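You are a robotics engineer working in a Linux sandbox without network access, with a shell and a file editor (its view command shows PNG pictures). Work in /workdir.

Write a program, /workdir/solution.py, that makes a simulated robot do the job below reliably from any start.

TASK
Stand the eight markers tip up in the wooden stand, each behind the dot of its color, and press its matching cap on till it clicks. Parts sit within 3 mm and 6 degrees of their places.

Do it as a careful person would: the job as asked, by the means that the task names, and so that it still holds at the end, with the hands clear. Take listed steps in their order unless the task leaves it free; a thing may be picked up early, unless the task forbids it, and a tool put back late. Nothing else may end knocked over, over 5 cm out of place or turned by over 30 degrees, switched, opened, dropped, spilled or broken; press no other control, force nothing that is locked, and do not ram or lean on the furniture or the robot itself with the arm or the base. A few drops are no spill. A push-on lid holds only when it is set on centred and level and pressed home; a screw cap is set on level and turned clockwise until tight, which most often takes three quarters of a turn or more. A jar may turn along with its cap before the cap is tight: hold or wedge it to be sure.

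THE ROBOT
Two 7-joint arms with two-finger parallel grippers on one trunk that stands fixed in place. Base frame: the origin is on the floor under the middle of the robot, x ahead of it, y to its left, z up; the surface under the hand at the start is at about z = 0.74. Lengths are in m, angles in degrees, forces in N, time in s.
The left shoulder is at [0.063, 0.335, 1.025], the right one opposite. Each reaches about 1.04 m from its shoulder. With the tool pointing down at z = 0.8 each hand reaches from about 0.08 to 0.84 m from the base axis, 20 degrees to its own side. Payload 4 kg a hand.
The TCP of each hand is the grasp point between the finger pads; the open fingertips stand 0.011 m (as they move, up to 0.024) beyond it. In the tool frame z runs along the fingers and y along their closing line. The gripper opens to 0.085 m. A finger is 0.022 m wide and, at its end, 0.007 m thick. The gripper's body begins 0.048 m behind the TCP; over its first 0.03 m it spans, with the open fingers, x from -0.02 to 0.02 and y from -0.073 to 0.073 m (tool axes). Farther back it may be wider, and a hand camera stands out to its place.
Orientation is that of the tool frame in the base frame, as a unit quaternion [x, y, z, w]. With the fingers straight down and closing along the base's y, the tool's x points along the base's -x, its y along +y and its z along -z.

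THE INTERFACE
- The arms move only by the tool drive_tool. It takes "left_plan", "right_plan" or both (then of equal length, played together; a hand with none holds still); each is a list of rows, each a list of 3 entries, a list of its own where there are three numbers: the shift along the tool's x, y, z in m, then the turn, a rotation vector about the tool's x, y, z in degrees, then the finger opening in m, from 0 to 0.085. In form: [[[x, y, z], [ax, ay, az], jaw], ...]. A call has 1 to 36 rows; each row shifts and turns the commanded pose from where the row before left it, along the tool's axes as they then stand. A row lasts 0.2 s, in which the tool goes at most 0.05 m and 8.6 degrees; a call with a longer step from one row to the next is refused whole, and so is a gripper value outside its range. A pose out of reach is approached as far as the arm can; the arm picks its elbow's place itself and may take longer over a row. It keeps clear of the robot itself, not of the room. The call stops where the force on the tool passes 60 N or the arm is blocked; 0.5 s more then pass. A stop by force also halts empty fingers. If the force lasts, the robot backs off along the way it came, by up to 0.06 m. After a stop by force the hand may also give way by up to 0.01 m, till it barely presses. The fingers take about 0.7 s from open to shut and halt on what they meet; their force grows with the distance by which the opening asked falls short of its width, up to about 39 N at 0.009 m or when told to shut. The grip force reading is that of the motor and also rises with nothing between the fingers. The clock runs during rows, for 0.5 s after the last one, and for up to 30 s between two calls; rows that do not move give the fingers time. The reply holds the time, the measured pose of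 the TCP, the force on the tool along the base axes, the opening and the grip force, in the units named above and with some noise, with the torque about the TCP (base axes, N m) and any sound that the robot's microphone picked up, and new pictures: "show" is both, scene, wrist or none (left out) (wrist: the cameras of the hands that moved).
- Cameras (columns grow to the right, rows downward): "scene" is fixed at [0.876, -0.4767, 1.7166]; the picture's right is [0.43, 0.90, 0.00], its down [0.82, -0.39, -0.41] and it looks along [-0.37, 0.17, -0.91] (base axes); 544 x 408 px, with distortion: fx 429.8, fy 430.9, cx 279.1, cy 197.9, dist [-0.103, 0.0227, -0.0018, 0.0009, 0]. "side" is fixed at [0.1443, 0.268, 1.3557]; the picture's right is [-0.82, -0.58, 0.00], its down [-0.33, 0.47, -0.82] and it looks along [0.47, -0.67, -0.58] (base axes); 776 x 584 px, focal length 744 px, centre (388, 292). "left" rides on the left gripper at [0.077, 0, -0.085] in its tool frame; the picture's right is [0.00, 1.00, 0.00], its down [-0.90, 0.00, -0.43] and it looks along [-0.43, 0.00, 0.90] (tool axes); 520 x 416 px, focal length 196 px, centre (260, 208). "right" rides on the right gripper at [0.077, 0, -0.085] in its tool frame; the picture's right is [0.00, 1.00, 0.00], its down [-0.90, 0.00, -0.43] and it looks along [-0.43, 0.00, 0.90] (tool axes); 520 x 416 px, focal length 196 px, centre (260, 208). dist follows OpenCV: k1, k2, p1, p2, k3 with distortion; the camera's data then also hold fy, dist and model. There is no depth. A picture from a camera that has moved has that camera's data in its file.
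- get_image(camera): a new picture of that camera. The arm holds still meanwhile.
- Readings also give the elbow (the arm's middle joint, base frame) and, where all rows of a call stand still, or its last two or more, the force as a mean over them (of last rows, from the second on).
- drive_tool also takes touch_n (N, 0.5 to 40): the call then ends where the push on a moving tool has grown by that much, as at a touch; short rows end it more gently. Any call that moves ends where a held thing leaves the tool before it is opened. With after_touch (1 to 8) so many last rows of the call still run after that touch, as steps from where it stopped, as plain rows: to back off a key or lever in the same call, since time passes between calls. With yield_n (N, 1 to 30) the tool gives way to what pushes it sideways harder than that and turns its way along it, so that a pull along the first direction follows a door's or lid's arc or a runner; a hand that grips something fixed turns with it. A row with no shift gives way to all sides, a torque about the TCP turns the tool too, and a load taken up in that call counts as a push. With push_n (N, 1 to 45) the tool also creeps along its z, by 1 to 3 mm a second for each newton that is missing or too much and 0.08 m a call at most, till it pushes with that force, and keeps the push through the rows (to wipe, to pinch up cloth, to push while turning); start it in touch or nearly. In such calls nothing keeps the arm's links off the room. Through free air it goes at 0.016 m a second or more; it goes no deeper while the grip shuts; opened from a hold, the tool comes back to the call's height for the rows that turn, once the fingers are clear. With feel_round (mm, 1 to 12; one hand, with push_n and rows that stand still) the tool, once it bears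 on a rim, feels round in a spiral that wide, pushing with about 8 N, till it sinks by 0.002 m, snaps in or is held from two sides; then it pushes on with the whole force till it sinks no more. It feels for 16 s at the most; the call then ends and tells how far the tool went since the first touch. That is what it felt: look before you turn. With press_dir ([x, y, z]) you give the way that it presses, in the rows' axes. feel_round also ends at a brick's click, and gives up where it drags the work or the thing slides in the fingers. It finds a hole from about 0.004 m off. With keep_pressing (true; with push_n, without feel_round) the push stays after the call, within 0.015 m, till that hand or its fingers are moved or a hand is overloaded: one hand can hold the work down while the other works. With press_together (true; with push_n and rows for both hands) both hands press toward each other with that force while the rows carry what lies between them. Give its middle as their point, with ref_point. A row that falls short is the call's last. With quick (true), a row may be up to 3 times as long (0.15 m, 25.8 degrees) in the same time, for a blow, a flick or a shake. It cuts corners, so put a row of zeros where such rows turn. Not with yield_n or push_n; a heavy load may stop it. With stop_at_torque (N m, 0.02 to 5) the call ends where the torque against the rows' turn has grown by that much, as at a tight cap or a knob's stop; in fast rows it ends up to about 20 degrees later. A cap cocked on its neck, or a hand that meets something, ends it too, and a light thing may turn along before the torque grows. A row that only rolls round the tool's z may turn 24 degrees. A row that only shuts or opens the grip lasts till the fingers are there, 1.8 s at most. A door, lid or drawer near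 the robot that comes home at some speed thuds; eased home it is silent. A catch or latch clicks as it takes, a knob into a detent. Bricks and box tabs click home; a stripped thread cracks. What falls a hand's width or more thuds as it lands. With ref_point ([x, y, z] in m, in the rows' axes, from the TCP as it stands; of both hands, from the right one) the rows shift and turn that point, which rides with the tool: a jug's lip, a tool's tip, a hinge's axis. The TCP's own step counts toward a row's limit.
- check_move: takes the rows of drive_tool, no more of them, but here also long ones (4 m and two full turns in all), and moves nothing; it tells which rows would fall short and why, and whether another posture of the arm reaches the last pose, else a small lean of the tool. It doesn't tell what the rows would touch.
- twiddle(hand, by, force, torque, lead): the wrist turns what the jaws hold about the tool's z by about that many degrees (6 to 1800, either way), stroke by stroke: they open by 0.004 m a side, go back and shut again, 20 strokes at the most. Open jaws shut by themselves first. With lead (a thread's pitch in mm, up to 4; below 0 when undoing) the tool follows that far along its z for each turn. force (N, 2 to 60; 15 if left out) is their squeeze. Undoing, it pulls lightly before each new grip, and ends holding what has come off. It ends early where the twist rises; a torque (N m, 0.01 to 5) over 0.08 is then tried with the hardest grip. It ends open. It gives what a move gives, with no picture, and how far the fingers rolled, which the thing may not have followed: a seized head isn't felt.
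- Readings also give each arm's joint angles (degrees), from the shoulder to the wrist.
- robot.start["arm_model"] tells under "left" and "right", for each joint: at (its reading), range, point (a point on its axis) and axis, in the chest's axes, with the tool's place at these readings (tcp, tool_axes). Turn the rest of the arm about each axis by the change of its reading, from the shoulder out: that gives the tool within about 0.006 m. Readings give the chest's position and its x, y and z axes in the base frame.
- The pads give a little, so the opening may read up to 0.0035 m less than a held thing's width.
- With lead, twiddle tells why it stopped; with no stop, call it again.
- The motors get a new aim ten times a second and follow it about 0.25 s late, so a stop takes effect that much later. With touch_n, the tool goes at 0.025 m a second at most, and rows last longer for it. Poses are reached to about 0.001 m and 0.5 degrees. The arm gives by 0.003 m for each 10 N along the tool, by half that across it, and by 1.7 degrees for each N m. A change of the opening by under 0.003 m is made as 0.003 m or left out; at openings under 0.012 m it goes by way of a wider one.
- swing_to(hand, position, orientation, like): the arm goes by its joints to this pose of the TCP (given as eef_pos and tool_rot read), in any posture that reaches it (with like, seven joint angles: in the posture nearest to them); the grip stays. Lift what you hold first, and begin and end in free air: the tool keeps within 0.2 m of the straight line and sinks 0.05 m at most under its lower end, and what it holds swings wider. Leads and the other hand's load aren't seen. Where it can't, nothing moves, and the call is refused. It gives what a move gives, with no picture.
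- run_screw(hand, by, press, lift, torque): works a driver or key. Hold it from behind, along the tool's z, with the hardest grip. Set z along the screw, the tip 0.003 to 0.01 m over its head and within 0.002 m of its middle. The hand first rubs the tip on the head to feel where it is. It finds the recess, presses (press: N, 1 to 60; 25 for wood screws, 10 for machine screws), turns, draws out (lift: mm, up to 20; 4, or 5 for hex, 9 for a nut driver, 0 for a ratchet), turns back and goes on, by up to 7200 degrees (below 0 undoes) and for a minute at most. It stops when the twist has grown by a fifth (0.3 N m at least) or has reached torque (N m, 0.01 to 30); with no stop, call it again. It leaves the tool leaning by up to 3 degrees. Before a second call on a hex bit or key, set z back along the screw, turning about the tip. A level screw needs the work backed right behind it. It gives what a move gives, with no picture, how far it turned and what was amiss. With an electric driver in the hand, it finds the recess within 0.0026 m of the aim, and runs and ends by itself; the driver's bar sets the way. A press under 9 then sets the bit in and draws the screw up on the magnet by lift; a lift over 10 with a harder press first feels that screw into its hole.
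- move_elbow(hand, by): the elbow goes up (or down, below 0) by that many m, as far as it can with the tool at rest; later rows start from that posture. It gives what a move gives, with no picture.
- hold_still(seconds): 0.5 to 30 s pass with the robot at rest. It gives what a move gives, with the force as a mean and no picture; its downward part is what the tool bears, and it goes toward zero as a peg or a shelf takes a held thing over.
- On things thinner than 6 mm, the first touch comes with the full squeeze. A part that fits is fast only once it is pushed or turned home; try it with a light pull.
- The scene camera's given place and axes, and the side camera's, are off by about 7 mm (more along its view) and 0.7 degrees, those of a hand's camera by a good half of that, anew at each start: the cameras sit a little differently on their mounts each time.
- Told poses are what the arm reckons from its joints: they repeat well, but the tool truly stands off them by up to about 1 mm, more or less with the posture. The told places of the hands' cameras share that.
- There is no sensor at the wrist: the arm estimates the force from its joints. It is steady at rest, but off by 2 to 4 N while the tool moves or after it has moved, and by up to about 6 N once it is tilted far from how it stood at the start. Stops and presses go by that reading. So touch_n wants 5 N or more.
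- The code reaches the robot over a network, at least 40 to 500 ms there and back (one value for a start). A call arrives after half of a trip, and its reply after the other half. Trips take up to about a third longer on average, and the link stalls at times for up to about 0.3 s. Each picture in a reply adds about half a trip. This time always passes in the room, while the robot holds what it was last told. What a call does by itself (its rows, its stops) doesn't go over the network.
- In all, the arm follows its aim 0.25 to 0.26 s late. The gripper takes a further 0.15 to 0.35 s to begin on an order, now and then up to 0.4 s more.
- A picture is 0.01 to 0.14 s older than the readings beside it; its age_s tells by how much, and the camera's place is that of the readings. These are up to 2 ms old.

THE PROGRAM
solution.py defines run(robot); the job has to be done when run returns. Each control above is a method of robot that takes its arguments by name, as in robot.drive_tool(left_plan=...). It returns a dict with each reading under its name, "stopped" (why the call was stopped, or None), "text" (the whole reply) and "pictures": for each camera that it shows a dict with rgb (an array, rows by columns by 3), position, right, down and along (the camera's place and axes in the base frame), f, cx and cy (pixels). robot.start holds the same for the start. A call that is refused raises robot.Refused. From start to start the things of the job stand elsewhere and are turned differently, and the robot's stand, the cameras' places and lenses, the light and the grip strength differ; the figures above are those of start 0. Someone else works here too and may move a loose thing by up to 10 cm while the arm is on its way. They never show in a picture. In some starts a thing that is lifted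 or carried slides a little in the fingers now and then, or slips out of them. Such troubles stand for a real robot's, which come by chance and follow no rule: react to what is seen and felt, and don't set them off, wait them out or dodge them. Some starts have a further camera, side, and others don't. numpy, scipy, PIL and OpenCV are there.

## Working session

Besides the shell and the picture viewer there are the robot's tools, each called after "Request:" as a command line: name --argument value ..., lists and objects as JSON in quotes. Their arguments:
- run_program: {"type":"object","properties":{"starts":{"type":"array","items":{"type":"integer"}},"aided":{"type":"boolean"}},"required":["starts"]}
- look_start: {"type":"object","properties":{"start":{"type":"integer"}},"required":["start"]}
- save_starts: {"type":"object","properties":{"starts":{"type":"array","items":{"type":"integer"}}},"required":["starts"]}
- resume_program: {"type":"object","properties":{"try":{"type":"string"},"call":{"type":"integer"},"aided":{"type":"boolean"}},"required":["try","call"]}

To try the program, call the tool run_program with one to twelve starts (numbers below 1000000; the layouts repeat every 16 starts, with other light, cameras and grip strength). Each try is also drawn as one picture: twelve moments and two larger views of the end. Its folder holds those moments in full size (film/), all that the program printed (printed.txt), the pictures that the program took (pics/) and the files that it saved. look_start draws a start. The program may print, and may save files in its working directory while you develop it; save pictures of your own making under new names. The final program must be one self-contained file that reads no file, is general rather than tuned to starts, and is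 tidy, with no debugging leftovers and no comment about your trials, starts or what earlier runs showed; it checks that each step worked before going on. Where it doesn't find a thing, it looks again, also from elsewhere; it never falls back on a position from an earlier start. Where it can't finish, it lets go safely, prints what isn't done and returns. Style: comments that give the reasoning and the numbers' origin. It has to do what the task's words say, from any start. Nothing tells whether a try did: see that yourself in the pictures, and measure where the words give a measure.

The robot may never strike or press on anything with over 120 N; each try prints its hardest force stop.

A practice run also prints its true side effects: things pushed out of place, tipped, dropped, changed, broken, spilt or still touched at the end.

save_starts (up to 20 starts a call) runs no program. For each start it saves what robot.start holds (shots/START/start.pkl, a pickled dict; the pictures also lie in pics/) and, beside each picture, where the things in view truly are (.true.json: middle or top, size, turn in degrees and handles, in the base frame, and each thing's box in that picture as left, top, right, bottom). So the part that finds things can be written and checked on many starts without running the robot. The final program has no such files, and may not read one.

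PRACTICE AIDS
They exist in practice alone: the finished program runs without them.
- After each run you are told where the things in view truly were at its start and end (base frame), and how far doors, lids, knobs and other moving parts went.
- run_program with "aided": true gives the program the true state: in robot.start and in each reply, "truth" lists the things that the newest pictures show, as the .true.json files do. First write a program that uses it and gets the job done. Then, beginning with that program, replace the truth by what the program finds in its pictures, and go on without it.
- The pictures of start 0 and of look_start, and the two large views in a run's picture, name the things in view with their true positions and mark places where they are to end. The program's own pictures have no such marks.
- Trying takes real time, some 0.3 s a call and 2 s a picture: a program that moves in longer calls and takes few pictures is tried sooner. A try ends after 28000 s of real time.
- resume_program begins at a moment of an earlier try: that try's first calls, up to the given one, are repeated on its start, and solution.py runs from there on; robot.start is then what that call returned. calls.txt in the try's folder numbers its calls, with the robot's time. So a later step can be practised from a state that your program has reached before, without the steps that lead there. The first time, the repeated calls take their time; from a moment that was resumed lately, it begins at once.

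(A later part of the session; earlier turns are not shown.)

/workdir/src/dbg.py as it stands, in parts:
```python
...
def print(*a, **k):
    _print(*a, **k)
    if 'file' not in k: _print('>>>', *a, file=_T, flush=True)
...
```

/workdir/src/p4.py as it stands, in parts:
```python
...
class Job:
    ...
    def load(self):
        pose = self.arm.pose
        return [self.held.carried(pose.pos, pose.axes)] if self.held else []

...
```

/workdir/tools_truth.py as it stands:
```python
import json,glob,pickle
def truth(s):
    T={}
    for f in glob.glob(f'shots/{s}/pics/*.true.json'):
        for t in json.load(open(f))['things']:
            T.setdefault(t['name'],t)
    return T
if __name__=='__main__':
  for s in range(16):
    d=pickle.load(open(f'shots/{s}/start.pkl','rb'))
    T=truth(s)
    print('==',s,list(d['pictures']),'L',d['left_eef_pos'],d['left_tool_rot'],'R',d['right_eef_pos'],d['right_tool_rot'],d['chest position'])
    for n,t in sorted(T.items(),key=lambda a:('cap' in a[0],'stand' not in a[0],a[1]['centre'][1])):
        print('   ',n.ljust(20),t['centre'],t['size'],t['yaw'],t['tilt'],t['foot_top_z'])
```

```bash
cd /workdir && sed -n '120,160p;254,320p' runs/005_start0/trace.txt | cut -c1-250
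```

```text
take #119 [marker,red]
   choose -> G(180,0,-3) 
   go P([ 588.8 -107.7  833. ] [180.1   0.    0. ]) -> None J[-5, 65, -67, 74, -121, -77, 120] t243.3
   find_stand -> <wood stand [ 584.8 -375.1  772.2] [0.999 0.036 0.   ] q0.93> err [-0.2 -0.1  0.2] tilt 0 [View26]
   find -> <red marker [ 592.4 -108.4  760.9] [1.    0.002 0.023] q0.89> err [-0.6 -0.4  0.9] tilt 90 [View26][marker,red]
      #126 t250.6 [0.5898, -0.1077, 0.7788] F [-0.7, -1.0, 0.5] w 0.0325 
   lower_to P([ 589.4 -108.4  778.3] [180.1   0.    0. ]) -> 0.0005 
put_down #128
      CHECK right hand would fall short: row 12, 13, 14, 15, 17, 19 (row 12: joint 6, 7 at its end (1 is at the shoulder); short by 0.022 m and 6.0 degrees; another posture of the arm reaches the last pose)
      CHECK right hand would fall short: row 13, 14, 15, 18 (row 13: joint 6, 7 at its end (1 is at the shoulder); short by 0.017 m and 6.0 degrees; another posture of the arm reaches the last pose)
      CHECK right hand would fall short: row 13, 14, 15, 18 (row 13: joint 6, 7 at its end (1 is at the shoulder); short by 0.013 m and 4.0 degrees; another posture of the arm reaches the last pose)
      CHECK right hand would fall short: row 13, 14, 15, 18, 19 (row 13: joint 6, 7 at its end (1 is at the shoulder); short by 0.004 m and 2.0 degrees; another posture of the arm reaches the last pose)
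      CHECK right hand would fall short: row 12, 13, 14, 15, 18 (row 12: joint 7 at its end (1 is at the shoulder); short by 0.004 m and 1.0 degrees; another posture of the arm reaches the last pose)
      CHECK right hand would fall short: row 13, 14, 15, 18, 19 (row 13: joint 6, 7 at its end (1 is at the shoulder); short by 0.017 m and 5.0 degrees; another posture of the arm reaches the last pose)
      CHECK right hand would fall short: row 12, 13, 14, 15, 18, 19 (row 12: joint 6, 7 at its end (1 is at the shoulder); short by 0.013 m and 4.0 degrees; another posture of the arm reaches the last pose)
      CHECK right hand would fall short: row 13, 14, 15, 18, 19 (row 13: joint 6, 7 at its end (1 is at the shoulder); short by 0.01 m and 3.0 degrees; another posture of the arm reaches the last pose)
      CHECK right hand would fall short: row 14, 15, 18, 19 (row 14: joint 6, 7 at its end (1 is at the shoulder); short by 0.02 m and 7.0 degrees; another posture of the arm reaches the last pose)
      CHECK right hand would fall short: row 14, 15, 18, 19 (row 14: joint 6, 7 at its end (1 is at the shoulder); short by 0.016 m and 6.0 degrees; another posture of the arm reaches the last pose)
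      CHECK right hand would fall short: row 12, 13, 14, 15, 18, 19 (row 12: joint 6, 7 at its end (1 is at the shoulder); short by 0.023 m and 6.0 degrees; another posture of the arm reaches the last pose)
      CHECK right hand would fall short: row 14, 15, 18, 19 (row 14: joint 6, 7 at its end (1 is at the shoulder); short by 0.009 m and 4.0 degrees; another posture of the arm reaches the last pose)
      CHECK right hand would fall short: row 12, 13, 14, 15, 18, 19 (row 12: joint 6, 7 at its end (1 is at the shoulder); short by 0.006 m and 2.0 degrees; another posture of the arm reaches the last pose)
>>> red marker: no room for the hand
recover #141
put_down #142
      CHECK right hand would fall short: row 12, 13, 14, 15, 18 (row 12: joint 6, 7 at its end (1 is at the shoulder); short by 0.022 m and 6.0 degrees; another posture of the arm reaches the last pose)
      CHECK right hand would fall short: row 13, 14, 15, 18, 19 (row 13: joint 6, 7 at its end (1 is at the shoulder); short by 0.017 m and 6.0 degrees; another posture of the arm reaches the last pose)
      CHECK right hand would fall short: row 13, 14, 15, 18, 19 (row 13: joint 6, 7 at its end (1 is at the shoulder); short by 0.01 m and 4.0 degrees; another posture of the arm reaches the last pose)
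      CHECK right hand would fall short: row 13, 14, 15, 18, 19 (row 13: joint 6, 7 at its end (1 is at the shoulder); short by 0.006 m and 2.0 degrees; another posture of the arm reaches the last pose)
      CHECK right hand would fall short: row 12, 13, 14, 15, 18, 19 (row 12: joint 7 at its end (1 is at the shoulder); short by 0.004 m and 1.0 degrees; another posture of the arm reaches the last pose)
      CHECK right hand would fall short: row 13, 14, 15, 18, 19 (row 13: joint 6, 7 at its end (1 is at the shoulder); short by 0.018 m and 5.0 degrees; another posture of the arm reaches the last pose)
      CHECK right hand would fall short: row 12, 13, 14, 15, 18, 19 (row 12: joint 6, 7 at its end (1 is at the shoulder); short by 0.015 m and 4.0 degrees; another posture of the arm reaches the last pose)
      CHECK right hand would fall short: row 13, 14, 15, 18, 19 (row 13: joint 6, 7 at its end (1 is at the shoulder); short by 0.01 m and 3.0 degrees; another posture of the arm reaches the last pose)
      CHECK right hand would fall short: row 14, 15, 18, 19 (row 14: joint 6, 7 at its end (1 is at the shoulder); short by 0.02 m and 7.0 degrees; another posture of the arm reaches the last pose)
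      CHECK right hand would fall short: row 14, 15, 18, 19 (row 14: joint 6, 7 at its end (1 is at the shoulder); short by 0.016 m and 6.0 degrees; another posture of the arm reaches the last pose)
      CHECK right hand would fall short: row 12, 13, 14, 15, 18, 19 (row 12: joint 6, 7 at its end (1 is at the shoulder); short by 0.022 m and 5.0 degrees; another posture of the arm reaches the last pose)
      CHECK right hand would fall short: row 14, 15, 18, 19 (row 14: joint 6, 7 at its end (1 is at the shoulder); short by 0.009 m and 4.0 degrees; another posture of the arm reaches the last pose)
      CHECK right hand would fall short: row 12, 13, 14, 15, 18, 19 (row 12: joint 6, 7 at its end (1 is at the shoulder); short by 0.006 m and 2.0 degrees; another posture of the arm reaches the last pose)
>>> red marker: no room for the hand
recover #155
put_down #156
      CHECK right hand would fall short: row 12, 13, 14, 15, 17, 19 (row 12: joint 6, 7 at its end (1 is at the shoulder); short by 0.023 m and 6.0 degrees; another posture of the arm reaches the last pose)
put_down #215
      CHECK right hand would fall short: row 13, 14, 15, 16, 17, 18, 19, 20 (row 13: joint 6, 7 at its end (1 is at the shoulder); short by 0.028 m and 11.0 degrees; another posture of the arm reaches the last po
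      CHECK right hand would fall short: row 14, 15, 16, 17, 18, 19, 20 (row 14: joint 6, 7 at its end (1 is at the shoulder); short by 0.035 m and 15.0 degrees; another posture of the arm reaches the last pose)
      CHECK right hand would fall short: row 14, 15, 16, 17, 18, 19, 20 (row 14: joint 6, 7 at its end (1 is at the shoulder); short by 0.033 m and 15.0 degrees; another posture of the arm reaches the last pose)
   choose -> [[ 0.41   -0.197   0.7397],270,180] 
   go P([ 410.  -199.   820.6] [270.   1.   0.]) -> None J[-22, 84, -103, 116, -101, -100, 174] t338.8
   grip View37 <red marker [ 2.3  0.  17.9] [ 1.    -0.    -0.017] q0.89> -> <red marker [ 3.4 -0.3 17.6] [ 1.     0.    -0.017] q0.94> err [0.1 0.7 0.9] tilt 91
   find_stand -> <wood stand [ 585.4 -374.9  771.6] [0.999 0.036 0.   ] q0.68> err [ 0.4  0.1 -0.4] tilt 0 [View37]
      #226 t346.1 [0.4101, -0.2001, 0.7673] F [0.3, -1.9, -0.4] w 0.0159 stopped in row 7 (right hand): the force on the tool changed by as much as was asked; the 
   lower_to P([ 410.3 -200.1  764.3] [270.   1.   0.]) -> 0.0030 
take #228 [marker,red]
   choose -> G(90,-45,-3) 
   go P([ 409.8 -190.6  822.9] [ 90. -45.   0.]) -> None J[16, 64, -54, 94, -120, -101, -2] t357.1
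   find_stand -> <wood stand [ 585.1 -375.3  771.6] [0.999 0.034 0.   ] q0.93> err [ 0.1 -0.3 -0.4] tilt 0 [View38]
   find -> <red marker [ 410.2 -198.5  747.7] [-0.007  1.     0.   ] q0.97> err [-0.8 -0.5 -0.3] tilt 90 [View38][marker,red]
      #235 t364.3 [0.4097, -0.1924, 0.766] F [-2.0, -3.8, -1.0] w 0.0325 
   lower_to P([ 410.2 -192.3  765.9] [ 90.4 -45.    0. ]) -> 0.0001 
set_in_place #237 [marker,red]
   choose -> 75 
   go P([ 584.  -267.1  869.9] [75.  45.6  0. ]) -> None J[-56, 81, -88, 95, -131, -53, 48] t372.8
   grip View39 <red marker [-8.6 -0.  17.7] [-0.715  0.    -0.699] q0.97> -> <red marker [-8.2  0.  16.8] [-0.686  0.    -0.727] q0.57> err [-1.2 -0.1 -0.5] tilt 0
   find_stand -> <wood stand [ 584.4 -374.4  771.7] [0.999 0.035 0.   ] q0.99> err [-0.6  0.6 -0.3] tilt 0 [View39]
   go P([ 583.5 -265.1  850.3] [75.  43.3  0. ]) -> None J[-55, 81, -86, 96, -129, -50, 46] t375.6
   grip View40 <red marker [-8.2  0.  16.8] [-0.686  0.    -0.727] q0.57> -> <red marker [-8.   0.3 16.6] [-0.685  0.    -0.728] q0.74> err [-1.5 -0.6 -0. ] tilt 2
   find_stand -> <wood stand [ 584.3 -374.2  771.8] [0.999 0.034 0.   ] q0.99> err [-0.7  0.8 -0.2] tilt 0 [View40]
      #246 t382.9 [0.5833, -0.2653, 0.8131] F [0.4, 1.0, 3.1] w 0.0159 
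   lower_to P([ 583.7 -264.7  811.9] [75.  43.3  0. ]) -> 0.0012 
   find_stand -> <wood stand [ 584.4 -374.7  771.8] [0.999 0.035 0.   ] q0.91> err [-0.6  0.3 -0.2] tilt 0 [View41]
   is_seated [marker,red] [View41] -> True <red marker [ 588.  -248.6  806.8] [0.004 0.01  1.   ] q0.47>
take #249 [marker,orange]
   choose -> G(0,0,-3) 
   go P([ 588.  -610.2  915.3] [0.1 0.  0. ]) -> None J[-51, 57, -58, 62, -134, -83, 2] t392.7
   find_stand -> <wood stand [ 583.3 -375.   771.9] [0.999 0.033 0.   ] q0.96> err [-1.7 -0.  -0.1] tilt 0 [View42]
   find -> <orange marker [ 591.8 -610.5  757.9] [1.    0.004 0.018] q0.94> err [-1.2  0.5 -2.1] tilt 90 [View42][marker,orange]
   go P([ 588.8 -610.5  830.3] [0.2 0.  0. ]) -> None J[-51, 62, -55, 67, -131, -74, -1] t396.2
   find_stand -> <wood stand [ 583.6 -374.8  772. ] [0.999 0.034 0.   ] q0.98> err [-1.4  0.2  0. ] tilt 0 [View43]
   find -> <orange marker [ 592.  -610.5  758.7] [1.    0.003 0.012] q0.88> err [-1.   0.5 -1.3] tilt 90 [View43][marker,orange]
      #257 t402.5 [0.5897, -0.6099, 0.7756] F [0.0, -0.8, 0.0] w 0.0325 
   lower_to P([ 589.  -610.5  776.1] [0.2 0.  0. ]) -> -0.0005 
put_down #259
   choose -> [[ 0.4467 -0.4297  0.7397],90,0] 
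   go P([ 446.7 -431.5  820.5] [90.  -0.7  0. ]) -> None J[-58, 58, -75, 112, -116, -67, 45] t412.1
   grip View44 <orange marker [-2.   0.  17.8] [-1.     0.    -0.012] q0.88> -> <orange marker [-2.2  0.1 17.2] [-1.     0.    -0.006] q0.89> err [-0.9 -0.3 -1.2] tilt 91
   find_stand -> <wood stand [ 584.  -374.7  771.1] [0.999 0.035 0.   ] q0.99> err [-1.   0.3 -0.9] tilt 0 [View44]
      #264 t417.4 [0.4464, -0.4324, 0.7645] F [-0.2, -2.6, 1.8] w 0.0157 
   lower_to P([ 446.7 -431.8  763.9] [90.  -0.3  0. ]) -> 0.0006 
take #266 [marker,orange]
   choose -> G(90,-45,-3) 
   go P([ 446.4 -424.1  820.5] [ 89.8 -45.    0. ]) -> None J[-15, 57, -50, 113, -105, -89, 10] t424.0
   find_stand -> <wood stand [ 584.7 -375.3  771.5] [0.999 0.034 0.   ] q0.99> err [-0.3 -0.3 -0.5] tilt 0 [View45]
   find -> <orange marker [ 447.2 -430.8  747.7] [0.002 1.    0.   ] q0.98> err [-0.8 -0.8 -0.3] tilt 90 [View45][marker,orange]
      #272 t430.3 [0.4476, -0.4248, 0.7655] F [-1.2, -3.5, 0.6] w 0.0319 
   lower_to P([ 447.2 -424.6  765.9] [ 89.9 -45.    0. ]) -> -0.0004 
set_in_place #274 [marker,orange]
   choose -> 60 
   go P([ 580.6 -300.6  966.7] [60.  45.3  0. ]) -> None J[-64, 64, -88, 101, -142, -43, 38] t439.3
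   grip View46 <orange marker [-8.4  0.  17. ] [-0.711  0.    -0.704] q0.98> -> <orange marker [-8.  -0.  16.1] [-0.683 -0.    -0.731] q0.72> err [-1.5 -0.3 -0.8] tilt 0
   find_stand -> <wood stand [ 584.1 -374.2  771.6] [0.999 0.034 0.   ] q0.75> err [-0.9  0.8 -0.4] tilt 0 [View46]
   go P([ 580.6 -298.5  849.9] [60.  43.1  0. ]) -> None J[-60, 70, -75, 106, -131, -32, 37] t443.0
   grip View47 <orange marker [-8.  -0.  16.1] [-0.683 -0.    -0.731] q0.72> -> <orange marker [-7.1  0.2 16. ] [-0.685 -0.    -0.728] q0.70> err [-1.2 -0.3 -0.5] tilt 2
   find_stand -> <wood stand [ 584.4 -374.6  771.4] [0.999 0.034 0.   ] q0.92> err [-0.6  0.4 -0.6] tilt 0 [View47]
      #283 t450.2 [0.5812, -0.2986, 0.8133] F [-0.2, -0.5, 4.6] w 0.0159 
   lower_to P([ 581.3 -298.4  811.8] [60.  43.3  0. ]) -> 0.0015 
   find_stand -> <wood stand [ 584.2 -374.9  771.8] [0.999 0.034 0.   ] q0.92> err [-0.8  1.1 -0.2] tilt 0 [View48]
   is_seated [marker,orange] [View48] -> True <orange marker [ 589.4 -285.   806.1] [0.003 0.001 1.   ] q0.42>
take #286 [marker,yellow]
survey_until #286 <function Job.whereabouts.<locals>.<lambda> at 0x7fc2af5dff60>
```

```bash
cd /workdir && grep -n -E "^set_in_place|^inspect|is_seated|heard|press_with" runs/005_start0/trace.txt | cut -c1-170 | sed -n '7,110p'
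```

```text
1704:set_in_place #1302 [cap,yellow]
1717:      #1313 t1323.0 [0.5932, -0.3211, 0.8836] F [-0.9, -1.4, 18.1] w 0.0183  heard: snap
1720:   is_seated [cap,yellow] [View158] -> True <yellow cap [ 590.5 -321.4  858.3] [0.003 0.001 1.   ] q0.90>
1721:inspect #1317
1726:   is_seated [marker,yellow] [View160,View162] -> False <yellow marker [ 590.1 -321.7  806.7] [-0.015 -0.004  1.   ] q0.35>
1727:   is_seated [marker,orange] [View160,View162] -> True <orange marker [ 589.1 -285.8  805.7] [-0.022 -0.016  1.   ] q0.51>
1728:   is_seated [cap,yellow] [View160,View162] -> True <yellow cap [ 590.3 -321.6  858.8] [0.002 0.    1.   ] q0.81>
1729:   is_seated [marker,red] [View160,View162] -> True <red marker [ 587.6 -249.7  805.7] [-0.022 -0.025  0.999] q0.47>
1803:set_in_place #1364 [marker,green]
1814:   is_seated [marker,green] [View182] -> True <green marker [ 590.8 -357.1  806.5] [0.01  0.013 1.   ] q0.47>
1839:set_in_place #1403 [marker,blue]
1850:   is_seated [marker,blue] [View189] -> True <blue marker [ 591.8 -393.2  806.7] [0.011 0.013 1.   ] q0.48>
2033:set_in_place #1573 [marker,brown]
2044:   is_seated [marker,brown] [View209] -> True <brown marker [ 593.6 -466.7  807.3] [0.008 0.009 1.   ] q0.41>
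2069:set_in_place #1609 [marker,black]
2080:   is_seated [marker,black] [View216] -> True <black marker [ 594.4 -503.4  806.5] [0.008 0.004 1.   ] q0.41>
2091:set_in_place #1630 [cap,red]
2108:   is_seated [cap,red] [View221] -> True <red cap [ 587.5 -251.9  859.2] [-0.006 -0.003  1.   ] q0.95>
2109:press_with_fingertips #1648 red
2119:      #1659 t1841.2 [0.5898, -0.2504, 0.902] F [-0.3, -2.2, 25.3] w 0.0  heard: snap
2213:set_in_place #1724 [cap,orange]
2230:   is_seated [cap,orange] [View250] -> True <orange cap [ 589.  -287.8  859.8] [-0.003  0.001  1.   ] q0.98>
2231:press_with_fingertips #1742 orange
2241:      #1755 t2015.2 [0.5912, -0.2858, 0.902] F [-0.1, -2.0, 24.5] w 0.0  heard: snap
2253:set_in_place #1768 [cap,green]
2265:      #1780 t2054.1 [0.5912, -0.3594, 0.8835] F [-1.1, -1.6, 12.1] w 0.018  heard: snap
2268:   is_seated [cap,green] [View256] -> True <green cap [ 590.6 -359.8  857.3] [0.001 0.001 1.   ] q0.97>
2305:set_in_place #1811 [cap,blue]
2318:      #1825 t2130.5 [0.5937, -0.3945, 0.8836] F [-0.6, -0.7, 18.0] w 0.018  heard: snap
2321:   is_seated [cap,blue] [View268] -> True <blue cap [ 591.2 -395.6  858.1] [-0.006  0.006  1.   ] q0.99>
2332:set_in_place #1840 [cap,brown]
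2345:      #1851 t2170.8 [0.5947, -0.4675, 0.8828] F [-1.7, -1.0, 15.3] w 0.0183  heard: snap
2348:   is_seated [cap,brown] [View273] -> True <brown cap [ 593.8 -468.1  857.6] [ 0.002 -0.002  1.   ] q0.80>
2357:set_in_place #1864 [cap,black]
2367:      #1875 t2208.2 [0.5973, -0.501, 0.8826] F [-1.9, -2.3, 13.5] w 0.0183  heard: snap
2369:   is_seated [cap,black] [View277] -> True <black cap [ 594.8 -503.9  857.4] [-0.001  0.002  1.   ] q0.83>
2370:inspect #1879
2375:   is_seated [cap,blue] [View279,View281] -> True <blue cap [ 591.4 -395.9  858.1] [-0.008 -0.     1.   ] q0.94>
2376:   is_seated [cap,brown] [View279,View281] -> True <brown cap [ 593.5 -468.   858.6] [-0.013 -0.     1.   ] q0.98>
2377:   is_seated [marker,black] [View279,View281] -> False <black marker [ 594.9 -503.8  802.2] [-0.028  0.022  0.999] q0.22>
2378:   is_seated [marker,blue] [View279,View281] -> False <blue marker [ 591.4 -395.8  803.6] [-0.038  0.006  0.999] q0.30>
2379:   is_seated [marker,orange] [View279,View281] -> False <orange marker [ 588.  -287.7  804.5] [-0.058 -0.022  0.998] q0.35>
2380:   is_seated [cap,red] [View279,View281] -> True <red cap [ 587.1 -251.9  858.6] [-0.009 -0.008  1.   ] q0.96>
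2381:   is_seated [cap,green] [View279,View281] -> True <green cap [ 590.2 -360.1  858.2] [-0.006 -0.002  1.   ] q0.94>
2382:   is_seated [marker,brown] [View279,View281] -> False <brown marker [ 593.8 -468.   804.2] [-0.033  0.033  0.999] q0.35>
2383:   is_seated [marker,red] [View279,View281] -> False <red marker [ 587.  -251.8  804.3] [-0.04  -0.044  0.998] q0.33>
2384:   is_seated [marker,green] [View279,View281] -> False <green marker [ 590.3 -360.   803. ] [-0.046 -0.003  0.999] q0.33>
2385:   is_seated [cap,black] [View279,View281] -> True <black cap [ 594.8 -503.8  858.3] [-0.007  0.009  1.   ] q0.98>
2386:   is_seated [cap,yellow] [View279,View281] -> True <yellow cap [ 589.2 -324.   858.7] [-0.002  0.004  1.   ] q0.83>
2387:   is_seated [cap,orange] [View279,View281] -> True <orange cap [ 588.  -287.8  858.9] [-0.013 -0.     1.   ] q0.98>
2657:set_in_place #2046 [marker,purple]
2668:   is_seated [marker,purple] [View361] -> True <purple marker [ 591.9 -431.5  806.1] [0.029 0.002 1.   ] q0.56>
2778:set_in_place #2128 [cap,purple]
2792:      #2142 t2848.9 [0.5939, -0.4305, 0.8832] F [-1.8, -2.9, 18.2] w 0.0183  heard: snap
2795:   is_seated [cap,purple] [View396] -> True <purple cap [ 591.8 -431.8  858.7] [-0.002 -0.001  1.   ] q0.92>
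2796:inspect #2146
2801:   is_seated [cap,brown] [View398,View400] -> True <brown cap [ 593.  -467.8  858.2] [-0.012 -0.003  1.   ] q0.98>
2802:   is_seated [cap,yellow] [View398,View400] -> True <yellow cap [ 588.9 -324.   858.5] [-0.002  0.004  1.   ] q0.83>
2803:   is_seated [marker,purple] [View398,View400] -> False <purple marker [ 592.  -431.6  803.5] [-0.042  0.003  0.999] q0.32>
2804:   is_seated [cap,red] [View398,View400] -> True <red cap [ 586.9 -252.   858.6] [-0.008 -0.008  1.   ] q0.93>
2805:   is_seated [cap,green] [View398,View400] -> True <green cap [ 589.8 -360.1  858.1] [-0.006 -0.     1.   ] q0.95>
2806:   is_seated [cap,black] [View398,View400] -> True <black cap [ 594.3 -503.9  858.1] [-0.005  0.007  1.   ] q0.98>
2807:   is_seated [cap,purple] [View398,View400] -> True <purple cap [ 592.1 -431.6  857.9] [-0.006 -0.002  1.   ] q0.97>
2808:   is_seated [cap,blue] [View398,View400] -> True <blue cap [ 590.9 -396.2  858. ] [-0.006 -0.001  1.   ] q0.92>
2809:   is_seated [cap,orange] [View398,View400] -> True <orange cap [ 587.7 -287.9  858.8] [-0.013  0.001  1.   ] q0.97>
```

```bash
cd /workdir && sed -n '1690,1730p;2091,2122p;2213,2270p' runs/005_start0/trace.txt | cut -c1-230
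```

```text
      #1291 t1281.9 [0.4103, -0.2011, 0.767] F [-1.9, -2.0, 1.4] w 0.0157 stopped in row 7 (right hand): the force on the tool changed by as much as was asked; the 
   lower_to P([ 410.3 -200.7  763.9] [270.    1.3   0. ]) -> 0.0031 
take #1293 [cap,yellow]
   choose -> G(120,0,10) 
   go P([ 709.2 -345.1  915.3] [120.   0.   0.]) -> None J[-20, 70, -81, 44, -110, -99, 96] t1292.2
   find_stand -> <wood stand [ 584.3 -375.5  772.3] [0.999 0.035 0.   ] q0.98> err [-0.7  0.5  0.3] tilt 0 [View154]
   find -> <yellow cap [ 710.5 -345.3  758.7] [0. 0. 1.] q0.83> err [-0.5  0.7 -0.3] tilt 0 [View154][cap,yellow]
   end_brightness -> 1.6710676 
   go P([ 710.5 -345.3  837.7] [120.   0.   0.]) -> None J[-22, 76, -81, 51, -106, -92, 92] t1295.9
   find_stand -> <wood stand [ 584.2 -375.7  772.4] [0.999 0.036 0.   ] q0.98> err [-0.8  0.3  0.4] tilt 0 [View155]
   find -> <yellow cap [ 710.7 -345.4  758.7] [0. 0. 1.] q0.84> err [-0.3  0.6 -0.3] tilt 0 [View155][cap,yellow]
   end_brightness -> 1.6939152 
      #1300 t1301.2 [0.7109, -0.3458, 0.7827] F [-1.5, -0.8, 0.7] w 0.0325 
   lower_to P([ 710.7 -345.4  782.7] [120.   0.   0.]) -> 0.0000 
set_in_place #1302 [cap,yellow]
   choose -> 15 
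   go P([ 589.8 -321.6  944. ] [15.   0.4  0. ]) -> None J[-32, 55, -76, 77, -127, -86, -24] t1310.2
   grip View156 <yellow cap [-0.3  0.  24.3] [-0.007 -0.    -1.   ] q0.84> -> <yellow cap [ 0.3  0.  24.9] [ 0.006  0.    -1.   ] q0.74> err [-1.  -0.6 -1.4] tilt 0
   find_stand -> <wood stand [ 584.  -375.9  771.6] [0.999 0.035 0.   ] q0.98> err [-1.   0.1 -0.4] tilt 0 [View156]
   go P([ 590.6 -321.5  921.5] [15.  -0.3  0. ]) -> None J[-31, 57, -74, 77, -126, -84, -24] t1313.1
   grip View157 <yellow cap [ 0.3  0.  24.9] [ 0.006  0.    -1.   ] q0.74> -> <yellow cap [ 0.5  0.2 25.1] [ 0.011  0.    -1.   ] q0.72> err [-1.2 -0.6 -0.7] tilt 1
   find_stand -> <wood stand [ 584.1 -375.8  771.3] [0.999 0.035 0.   ] q0.97> err [-0.9  0.2 -0.7] tilt 0 [View157]
      #1309 t1318.4 [0.5919, -0.3214, 0.8851] F [-0.2, -1.0, 4.8] w 0.0183 
   lower_to P([ 591.  -321.5  882.9] [15.  -0.6  0. ]) -> 0.0022 
      #1310 t1319.6 [0.5916, -0.3214, 0.8849] F [-0.1, -0.6, 6.4] w 0.0183 
      #1311 t1320.7 [0.5929, -0.3216, 0.8846] F [-0.9, -1.2, 9.8] w 0.0183 
      #1312 t1321.9 [0.5931, -0.3211, 0.8845] F [-0.3, -1.6, 13.1] w 0.0183 
      #1313 t1323.0 [0.5932, -0.3211, 0.8836] F [-0.9, -1.4, 18.1] w 0.0183  heard: snap
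      #1314 t1324.0 [0.5931, -0.3212, 0.8837] F [-0.2, -1.2, 9.5] w 0.0183 
   find_stand -> <wood stand [ 584.3 -375.6  771.5] [0.999 0.035 0.   ] q0.95> err [-0.7  0.4 -0.5] tilt 0 [View158]
   is_seated [cap,yellow] [View158] -> True <yellow cap [ 590.5 -321.4  858.3] [0.003 0.001 1.   ] q0.90>
inspect #1317
   go P([ 564.1 -445.6  955.9] [ 0. 15.  0.]) -> None J[-58, 49, -81, 95, -123, -67, -32] t1331.7
   find_stand -> <wood stand [ 583.9 -375.4  771.6] [0.999 0.035 0.   ] q0.97> err [-1.1  0.6 -0.4] tilt 0 [View160]
   go P([ 563.6 -305.4  956. ] [ 0. 15.  0.]) -> None J[-41, 45, -77, 98, -123, -65, -50] t1336.3
   find_stand -> <wood stand [ 584.2 -376.   771.3] [0.999 0.035 0.   ] q0.96> err [-0.8  0.  -0.7] tilt 0 [View162]
   is_seated [marker,yellow] [View160,View162] -> False <yellow marker [ 590.1 -321.7  806.7] [-0.015 -0.004  1.   ] q0.35>
   is_seated [marker,orange] [View160,View162] -> True <orange marker [ 589.1 -285.8  805.7] [-0.022 -0.016  1.   ] q0.51>
   is_seated [cap,yellow] [View160,View162] -> True <yellow cap [ 590.3 -321.6  858.8] [0.002 0.    1.   ] q0.81>
   is_seated [marker,red] [View160,View162] -> True <red marker [ 587.6 -249.7  805.7] [-0.022 -0.025  0.999] q0.47>
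take #1323 [marker,yellow]
set_in_place #1630 [cap,red]
   choose -> 60 
   go P([ 585.4 -253.7  943.9] [60.  10.1  0. ]) -> None J[-30, 48, -66, 84, -140, -68, 22] t1802.9
   grip View219 <red cap [ 1.5  0.  24.3] [-0.176 -0.    -0.984] q0.97> -> <red cap [ 1.8 -0.  24.9] [-0.157 -0.    -0.988] q0.92> err [-0.9 -1.2 -0.9] tilt 0
   find_stand -> <wood stand [ 582.8 -378.4  771.6] [1.   0.03 0.  ] q0.89> err [-1.2 -0.4 -0.4] tilt 0 [View219]
   go P([ 585.9 -254.1  921.4] [60.   9.1  0. ]) -> None J[-30, 49, -65, 85, -138, -66, 22] t1805.9
   grip View220 <red cap [ 1.8 -0.  24.9] [-0.157 -0.    -0.988] q0.92> -> <red cap [ 1.6 -0.1 24.7] [-0.151 -0.    -0.988] q0.87> err [-1.1 -0.8 -1.1] tilt 1
   find_stand -> <wood stand [ 583.2 -378.   771.7] [1.    0.031 0.   ] q0.88> err [-0.8 -0.  -0.3] tilt 0 [View220]
      #1639 t1813.0 [0.586, -0.2533, 0.885] F [1.0, -0.9, 3.4] w 0.0183 
   lower_to P([ 586.2 -253.7  882.9] [60.   8.7  0. ]) -> 0.0021 
      #1640 t1814.2 [0.5867, -0.2528, 0.8849] F [-0.5, -1.3, 6.6] w 0.0183 
      #1641 t1815.3 [0.5874, -0.2526, 0.885] F [0.0, -1.7, 11.8] w 0.0183 
      #1642 t1816.5 [0.5873, -0.253, 0.885] F [-0.2, -1.5, 14.6] w 0.0183 
      #1643 t1817.7 [0.5879, -0.253, 0.8848] F [0.4, -0.8, 18.3] w 0.0183 
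      #1644 t1818.9 [0.5884, -0.2523, 0.8845] F [-0.9, -1.3, 24.4] w 0.0183 
      #1645 t1819.9 [0.5873, -0.2529, 0.8846] F [-0.9, -1.2, 11.7] w 0.0183 
   find_stand -> <wood stand [ 583.  -378.   771.6] [1.    0.031 0.   ] q0.89> err [-1.  -0.  -0.4] tilt 0 [View221]
   is_seated [cap,red] [View221] -> True <red cap [ 587.5 -251.9  859.2] [-0.006 -0.003  1.   ] q0.95>
press_with_fingertips #1648 red
   go P([ 587.1 -251.8  957.6] [90.  0.  0.]) -> None J[-22, 51, -69, 74, -133, -85, 48] t1827.5
   find_stand -> <wood stand [ 583.  -378.4  771.7] [1.   0.03 0.  ] q0.99> err [-1.  -0.4 -0.3] tilt 0 [View222]
      #1653 t1834.2 [0.5871, -0.2515, 0.9035] F [-0.5, -2.1, 4.4] w 0.0 
   lower_to P([ 587.2 -252.2  900.7] [90.  0.  0.]) -> 0.0028 
      #1654 t1835.4 [0.588, -0.2516, 0.9036] F [-1.7, -2.2, 6.8] w 0.0 
      #1655 t1836.6 [0.5885, -0.251, 0.9033] F [-1.6, -1.6, 12.6] w 0.0 
      #1656 t1837.7 [0.589, -0.2507, 0.9032] F [-1.4, -1.5, 16.7] w 0.0 
      #1657 t1838.9 [0.5895, -0.2509, 0.9032] F [-1.7, -1.4, 19.9] w 0.0 
      #1658 t1840.0 [0.5899, -0.2505, 0.903] F [-1.6, -2.0, 21.7] w 0.0 
      #1659 t1841.2 [0.5898, -0.2504, 0.902] F [-0.3, -2.2, 25.3] w 0.0  heard: snap
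      #1660 t1842.1 [0.5889, -0.251, 0.9022] F [-0.1, -3.1, 13.7] w 0.0 
take #1661 [cap,orange]
   choose -> G(105,0,10) 
set_in_place #1724 [cap,orange]
   choose -> 90 
   go P([ 588.2 -287.5  944.2] [90.  0.  0.]) -> None J[-29, 57, -79, 76, -124, -88, 46] t1975.8
   grip View248 <orange cap [ 0.4  0.  24.5] [-0.001 -0.    -1.   ] q0.98> -> <orange cap [ 0.4  0.1 24.6] [ 0.012  0.    -1.   ] q0.83> err [-1. -1. -0.] tilt 0
   find_stand -> <wood stand [ 582.9 -378.1  771.9] [1.    0.031 0.   ] q0.94> err [-1.1 -0.1 -0.1] tilt 0 [View248]
   go P([ 588.3 -287.2  921.5] [90.  -0.7  0. ]) -> None J[-28, 59, -77, 78, -123, -86, 45] t1978.7
   grip View249 <orange cap [ 0.4  0.1 24.6] [ 0.012  0.    -1.   ] q0.83> -> <orange cap [ 0.2 -0.  24.3] [ 0.003 -0.    -1.   ] q0.46> err [-0.3 -0.6  0. ] tilt 0
   find_stand -> <wood stand [ 583.4 -378.   771.8] [1.    0.031 0.   ] q0.93> err [-0.6 -0.  -0.2] tilt 0 [View249]
      #1733 t1985.7 [0.5888, -0.2875, 0.8853] F [-0.7, -3.3, 3.3] w 0.0183 
   lower_to P([ 588.5 -287.5  882.6] [90.  -0.2  0. ]) -> 0.0027 
      #1734 t1986.9 [0.5886, -0.2872, 0.8851] F [-0.8, -3.4, 8.1] w 0.0183 
      #1735 t1988.0 [0.5887, -0.2877, 0.885] F [-0.5, -3.1, 11.9] w 0.0183 
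      #1736 t1989.2 [0.589, -0.2871, 0.8849] F [-0.7, -2.4, 14.9] w 0.0183 
      #1737 t1990.3 [0.5897, -0.2867, 0.8848] F [-0.6, -1.7, 17.6] w 0.0183 
      #1738 t1991.5 [0.5902, -0.2872, 0.8846] F [0.4, -2.1, 19.9] w 0.0183 
      #1739 t1992.5 [0.5896, -0.2872, 0.8849] F [-1.2, -1.0, 13.8] w 0.0183 
   find_stand -> <wood stand [ 583.2 -378.   771.7] [1.   0.03 0.  ] q0.93> err [-0.8 -0.  -0.3] tilt 0 [View250]
   is_seated [cap,orange] [View250] -> True <orange cap [ 589.  -287.8  859.8] [-0.003  0.001  1.   ] q0.98>
press_with_fingertips #1742 orange
   go P([ 588.4 -287.8  957.7] [90.  0.  0.]) -> None J[-28, 56, -79, 74, -126, -90, 47] t1999.8
   find_stand -> <wood stand [ 582.8 -378.   771.9] [1.    0.031 0.   ] q0.94> err [-1.2  0.  -0.1] tilt 0 [View251]
      #1749 t2008.3 [0.589, -0.2875, 0.9038] F [0.3, -1.3, 4.1] w 0.0 
   lower_to P([ 588.  -287.8  900.9] [90.  0.  0.]) -> 0.0029 
      #1750 t2009.4 [0.5899, -0.2872, 0.9035] F [-0.4, -0.8, 8.8] w 0.0 
      #1751 t2010.6 [0.5897, -0.2875, 0.9034] F [-0.5, -1.4, 11.6] w 0.0 
      #1752 t2011.8 [0.5896, -0.2872, 0.9033] F [0.6, -1.3, 15.2] w 0.0 
      #1753 t2013.0 [0.5902, -0.2872, 0.9031] F [0.6, -0.2, 19.0] w 0.0 
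      #1754 t2014.1 [0.5905, -0.286, 0.903] F [0.7, -1.6, 23.6] w 0.0 
      #1755 t2015.2 [0.5912, -0.2858, 0.902] F [-0.1, -2.0, 24.5] w 0.0  heard: snap
      #1756 t2016.2 [0.59, -0.2867, 0.9023] F [0.0, -2.2, 13.0] w 0.0 
take #1757 [cap,green]
   choose -> G(90,0,10) 
   go P([ 722.2 -509.7  915.3] [90.  0.  0.]) -> None J[-25, 71, -71, 25, -115, -100, 91] t2022.4
   find -> <green cap [ 723.5 -510.5  758.7] [0. 0. 1.] q0.96> err [-0.5  0.5 -0.3] tilt 0 [View252][cap,green]
   end_brightness -> 2.0345197 
   go P([ 723.5 -510.5  837.7] [90.  0.  0.]) -> None J[-29, 76, -71, 35, -114, -91, 86] t2026.0
   find -> <green cap [ 723.4 -510.6  758.7] [0. 0. 1.] q0.97> err [-0.6  0.4 -0.3] tilt 0 [View253][cap,green]
   end_brightness -> 1.9122006 
      #1766 t2033.1 [0.7236, -0.5107, 0.7828] F [-0.7, -1.8, -0.3] w 0.0319 
   lower_to P([ 723.4 -510.6  782.7] [90.  0.  0.]) -> 0.0001 
set_in_place #1768 [cap,green]
   choose -> 60 
   go P([ 590.3 -359.7  944. ] [60.   0.1  0. ]) -> None J[-34, 51, -67, 76, -134, -82, 30] t2040.5
   grip View254 <green cap [ 0.1  0.  24.3] [-0.001  0.    -1.   ] q0.97> -> <green cap [ 0.3  0.4 24.5] [ 0.004  0.    -1.   ] q0.86> err [-1.7 -0.2 -1. ] tilt 0
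   find_stand -> <wood stand [ 582.4 -377.8  771.8] [1.   0.03 0.  ] q0.95> err [-1.6  0.2 -0.2] tilt 0 [View254]
   go P([ 590.4 -359.4  921.3] [60.  -0.2  0. ]) -> None J[-34, 53, -66, 78, -133, -79, 29] t2043.4
   grip View255 <green cap [ 0.3  0.4 24.5] [ 0.004  0.    -1.   ] q0.86> -> <green cap [ 0.1  0.2 24.4] [ 0.006 -0.    -1.   ] q0.73> err [-1.5 -0.7 -0.9] tilt 0
   find_stand -> <wood stand [ 582.9 -377.9  771.8] [1.   0.03 0.  ] q0.95> err [-1.1  0.1 -0.2] tilt 0 [View255]
      #1777 t2050.6 [0.5904, -0.3594, 0.8848] F [-0.6, -1.8, 3.4] w 0.018 
   lower_to P([ 590.7 -359.5  882.7] [60.  -0.3  0. ]) -> 0.0021 
      #1778 t2051.8 [0.5908, -0.3596, 0.8846] F [-2.0, -2.1, 6.3] w 0.018 
      #1779 t2052.9 [0.5913, -0.3591, 0.8848] F [-2.0, -2.4, 10.0] w 0.018 
      #1780 t2054.1 [0.5912, -0.3594, 0.8835] F [-1.1, -1.6, 12.1] w 0.018  heard: snap
      #1781 t2055.0 [0.5909, -0.3595, 0.8836] F [-0.5, -1.4, 6.7] w 0.018 
   find_stand -> <wood stand [ 582.8 -377.9  771.8] [1.   0.03 0.  ] q0.96> err [-1.2  0.1 -0.2] tilt 0 [View256]
   is_seated [cap,green] [View256] -> True <green cap [ 590.6 -359.8  857.3] [0.001 0.001 1.   ] q0.97>
take #1784 [cap,blue]
   choose -> G(75,0,10) 
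```

```bash
cd /workdir && sed -n '1,119p' runs/005_start0/trace.txt | grep -E "go P|^take|^put|CHECK" | cut -c1-200
```

```text
   go P([ 550. -700. 1000.] [90.  0.  0.]) -> None J[-26, 47, 31, 47, -22, 90, -42] t9.1
   go P([ 550. -515. 1000.] [90.  0.  0.]) -> None J[-2, 33, 33, 73, -18, 79, -55] t12.7
   go P([ 550. -330. 1000.] [90.  0.  0.]) -> None J[20, 28, 32, 81, -15, 75, -77] t16.4
   go P([ 550. -145. 1000.] [90.  0.  0.]) -> None J[38, 33, 31, 73, -16, 78, -98] t20.1
   go P([ 550.   40. 1000.] [90.  0.  0.]) -> None J[47, 47, 28, 47, -20, 90, -117] t23.7
   go P([ 534.9 -377.1  831.1] [180. -10.   0.]) -> None J[-6, 33, 0, 108, -3, 29, 9] t31.4
   go P([ 582.  -315.5  816.8] [ 90. -25.   0.]) -> None J[42, 55, 49, 87, -17, 54, -87] t36.8
   go P([ 582.  -341.5  838.4] [90.  0.  0.]) -> None J[20, 44, 36, 88, -29, 57, -66] t40.2
   go P([ 574.4 -384.7  846.2] [45. 35.  0.]) -> None J[-9, 38, 24, 110, -72, 50, -52] t44.7
   go P([ 617.6 -437.1  838.4] [0. 0. 0.]) -> None J[15, 55, 53, 78, -45, 69, -138] t49.1
   go P([ 617.6 -327.1  838.4] [0. 0. 0.]) -> None J[27, 54, 54, 80, -44, 68, -148] t52.4
take #23 [cap,red]
   go P([ 716.4 -403.8  820.2] [22.9  0.   0. ]) -> None J[10, 65, 48, 51, -43, 78, -132] t62.9
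put_down #32
   go P([ 446.7 -391.4  819.5] [270.   -0.1   0. ]) -> None J[-19, 31, -14, 115, 12, 35, 87] t83.5
take #40 [cap,red]
   go P([ 446.6 -418.4  847.7] [89.8 20.   0. ]) -> None J[-9, 35, 27, 107, -38, 60, -33] t98.7
   go P([ 447.1 -229.1  810.4] [ 89.8 -35.    0. ]) -> None J[66, 55, 50, 102, -9, 54, -109] t103.3
      CHECK right hand would fall short: row 10, 11 (row 10: joint 4 at its end (1 is at the shoulder); short by 0.004 m and 4.0 degrees; another posture of the arm reaches the last pose)
   go P([ 448.8 -391.6  819.5] [90.6  0.   0. ]) -> None J[11, 32, 29, 115, -24, 38, -57] t107.9
put_down #54
   go P([ 446.7 -390.8  820.3] [270.   -0.1   0. ]) -> None J[-25, 33, -23, 115, 20, 36, 80] t126.0
take #63 [cap,red]
   go P([ 446.6 -376.2  820.9] [ 89.8 -45.    0. ]) -> None J[22, 44, -2, 111, -129, -60, 25] t143.7
put_down #72
   go P([ 410.  -641.1  828.6] [90.  44.9  0. ]) -> None J[-77, 75, -59, 60, -159, -95, 121] t161.8
take #81 [cap,purple]
   go P([ 665.7 -491.8  820.2] [142.1   0.    0. ]) -> None J[-36, 66, -57, 60, -128, -77, 130] t179.2
put_down #90
   go P([ 446.7 -410.3  820.6] [90.  -0.1  0. ]) -> None J[-45, 42, -50, 113, -136, -47, 60] t193.6
take #99 [cap,purple]
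   go P([ 447.2 -437.6  847.9] [90.2 20.   0. ]) -> None J[-66, 52, -63, 103, -149, -56, 84] t206.5
   go P([ 446.6 -248.3  810.6] [ 90.2 -35.    0. ]) -> None J[13, 50, -33, 102, -127, -74, 15] t211.0
   go P([ 456.2 -398.3  820.5] [ 89.9 -45.    0. ]) -> None J[4, 48, -25, 110, -117, -72, 17] t214.8
put_down #110
   go P([ 446.7 -563.7  827.6] [90.  44.7  0. ]) -> None J[-76, 76, -66, 72, -156, -85, 110] t227.9
```

```bash
cd /workdir && grep -E "^>>>" runs/005_start0/trace.txt | sed 's/^>>> [a-z]* //' | sort | uniq -c; grep -n -B4 "find_stand -> None" runs/005_start0/trace.txt | cut -c1-200 | head -60; python3 - <<'E'
import pickle
for i in range(16):
    s=pickle.load(open(f'/workdir/shots/{i}/start.pkl','rb')); print(i,s['right_joint angles'],s['right_eef_pos'],s['left_eef_pos'])
E
```

```text
      1 >>> Not done: the red marker is not in its place; the orange marker is not in its place; the yellow marker is not in its place; the green marker is not in its place; the blue marker is not in its place; the purple marker is not in its place; the brown marker is not in its place; the black marker is not in its place
      1 [2153, 400] real 3342 cpu 390
     24 cap: no room for the hand
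      4 cap: the stand was out of sight
      8 marker: it is nowhere to be seen
     68 marker: no room for the hand
2120-      #1660 t1842.1 [0.5889, -0.251, 0.9022] F [-0.1, -3.1, 13.7] w 0.0 
2121-take #1661 [cap,orange]
2122-   choose -> G(105,0,10) 
2123-   go P([ 719.5 -226.   915.3] [105.   0.   0.]) -> None J[-5, 67, -63, 37, -124, -94, 78] t1848.0
2124:   find_stand -> None  [View223]
--
2142-recover #1674
2143-take #1675 [cap,orange]
2144-   choose -> G(105,0,10) 
2145-   go P([ 719.6 -226.2  915.3] [105.   0.   0.]) -> None J[-5, 68, -67, 35, -121, -96, 77] t1878.2
2146:   find_stand -> None  [View229]
--
2164-recover #1688
2165-take #1689 [cap,orange]
2166-   choose -> G(105,0,10) 
2167-   go P([ 719.5 -226.2  915.3] [105.   0.   0.]) -> None J[-5, 69, -71, 36, -117, -97, 77] t1908.7
2168:   find_stand -> None  [View235]
--
2272-   find_stand -> <wood stand [ 583.2 -378.3  771.9] [1.    0.031 0.   ] q0.68> err [-0.8 -0.3 -0.1] tilt 0 [View257]
2273-   find -> <blue cap [ 703.9 -308.6  758.7] [0. 0. 1.] q0.97> err [-1.1 -0.6 -0.3] tilt 0 [View257][cap,blue]
2274-   end_brightness -> 1.8551645 
2275-   go P([ 703.9 -308.6  837.7] [75.  0.  0.]) -> None J[-17, 68, -61, 53, -125, -82, 48] t2066.6
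2276:   find_stand -> None  [View258]
0 [27.6, 19.0, 56.8, 85.2, -15.9, 84.2, -150.6] [0.466, -0.4193, 1.0779] [0.5432, -0.0137, 1.0761]
1 [7.9, 27.0, 43.7, 88.3, -19.2, 72.4, -141.5] [0.4926, -0.4911, 0.9912] [0.3749, -0.034, 1.0855]
2 [-10.6, 27.1, 35.1, 74.1, -15.3, 83.5, -135.5] [0.4776, -0.5861, 1.0507] [0.5433, 0.0053, 1.0745]
3 [0.4, 29.3, 41.1, 79.1, -19.2, 78.6, -139.1] [0.5067, -0.5318, 1.0159] [0.3761, -0.0086, 1.0479]
4 [-14.5, 25.9, 29.5, 79.1, -12.7, 78.3, -135.9] [0.4644, -0.5919, 1.0271] [0.3742, -0.0405, 0.9928]
5 [30.0, 26.1, 70.2, 78.9, -24.5, 91.4, -142.5] [0.4835, -0.4301, 1.0962] [0.3749, 0.0326, 1.0197]
6 [23.0, 20.2, 60.7, 87.6, -17.7, 82.4, -141.6] [0.45, -0.468, 1.0651] [0.3738, -0.0419, 1.0296]
7 [-5.4, 30.2, 36.8, 78.5, -18.0, 77.1, -137.6] [0.504, -0.5588, 1.0056] [0.3756, 0.0055, 1.035]
8 [2.9, 9.5, 34.8, 88.1, -5.4, 84.1, -147.9] [0.4017, -0.4931, 1.0968] [0.3742, -0.0352, 1.0938]
9 [-4.8, 30.1, 37.1, 75.9, -17.9, 79.8, -138.7] [0.5092, -0.5537, 1.02] [0.4527, -0.0808, 1.0757]
10 [-4.7, 29.8, 38.2, 75.4, -18.1, 80.8, -138.0] [0.5058, -0.5571, 1.0266] [0.3759, 0.0157, 1.0281]
11 [-12.1, 16.2, 29.3, 79.8, -7.9, 86.0, -139.1] [0.4172, -0.5617, 1.0954] [0.3762, 0.011, 1.0225]
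12 [26.6, 17.4, 56.9, 86.4, -14.7, 84.0, -149.3] [0.4538, -0.4322, 1.0809] [0.3765, -0.0027, 1.0473]
13 [-12.3, 18.1, 29.1, 84.2, -8.8, 80.0, -138.3] [0.4245, -0.5658, 1.0585] [0.3748, -0.0331, 1.0469]
14 [1.5, 33.5, 45.7, 75.9, -23.6, 80.2, -136.7] [0.5251, -0.5386, 1.0077] [0.3764, -0.0035, 1.0206]
15 [-9.8, 17.1, 31.2, 84.3, -8.9, 81.1, -138.8] [0.4218, -0.5573, 1.0666] [0.3745, -0.034, 0.9874]
```

```bash
cd /workdir && cat exp/h.py; cat mont.py; grep "find_stand ->" runs/005_start0/trace.txt | grep -o "q[01]\.[0-9]*" | sort | uniq -c | awk '{printf "%s:%s ", $2,$1}'
```

```text
import pickle,sys,time,cv2,numpy as np
sys.path.insert(0,'/workdir');sys.path.insert(0,'/workdir/src')
from tools_truth import truth
np.set_printoptions(linewidth=200,suppress=True,precision=2)
exec(open('/workdir/src/p1.py').read())
def load(st,run='004'):
    log=pickle.load(open(f'/workdir/runs/{run}_start{st}/log.pkl','rb'))
    return [(l[0],{**l[3],'pictures':l[2]['pictures']}) for l in log if l[1]=='right']
def draw(view,things,pal,scale=1,covers=()):
    im=cv2.resize(np.clip(view.rgb*pal.gain,0,255).astype(np.uint8),None,fx=scale,fy=scale,interpolation=cv2.INTER_CUBIC)
    for t in things:
        P,n,off,su=find_edges(t,view,view.clear(covers),pal,2)
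        for p,o,s in zip(view.project(P),off,su):
            cv2.circle(im,np.rint((p+.5)*scale-.5).astype(int).tolist(),1 if scale>1 else 0,(0,255,255) if abs(o)<1 and s>.5 else (255,0,255),-1)
    return im
def save(ims,c,name='a'):
    ims=list(ims)
    while len(ims)%c: ims.append(ims[0]*0)
    cv2.imwrite(f'/workdir/v/{name}.png',np.vstack([np.hstack(ims[i:i+c]) for i in range(0,len(ims),c)])[...,::-1])
import sys
from PIL import Image
def mont(files,out,cols=3,scale=1,crop=None):
    ims=[Image.open(f).convert('RGB') for f in files]
    if crop: ims=[i.crop(crop) for i in ims]
    if scale!=1: ims=[i.resize((int(i.size[0]*scale),int(i.size[1]*scale)),Image.BICUBIC) for i in ims]
    w,h=max(i.size[0] for i in ims),max(i.size[1] for i in ims)
    rows=(len(ims)+cols-1)//cols
    M=Image.new('RGB',(w*cols,h*rows))
    for i,im in enumerate(ims): M.paste(im,((i%cols)*w,(i//cols)*h))
    M.save(out)
if __name__=='__main__':
    crop=None
    a=sys.argv[4:]
    if a[0].startswith('crop='): crop=tuple(map(int,a[0][5:].split(','))); a=a[1:]
    mont(a,sys.argv[1],int(sys.argv[2]),float(sys.argv[3]),crop)
q0.59:1 q0.61:1 q0.62:1 q0.63:1 q0.65:5 q0.66:5 q0.67:4 q0.68:5 q0.69:3 q0.70:3 q0.71:3 q0.72:7 q0.73:2 q0.74:3 q0.75:4 q0.76:1 q0.78:2 q0.83:1 q0.84:2 q0.85:4 q0.86:4 q0.87:4 q0.88:8 q0.89:4 q0.90:2 q0.91:5 q0.92:5 q0.93:4 q0.94:3 q0.95:6 q0.96:9 q0.97:9 q0.98:8 q0.99:11 
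```

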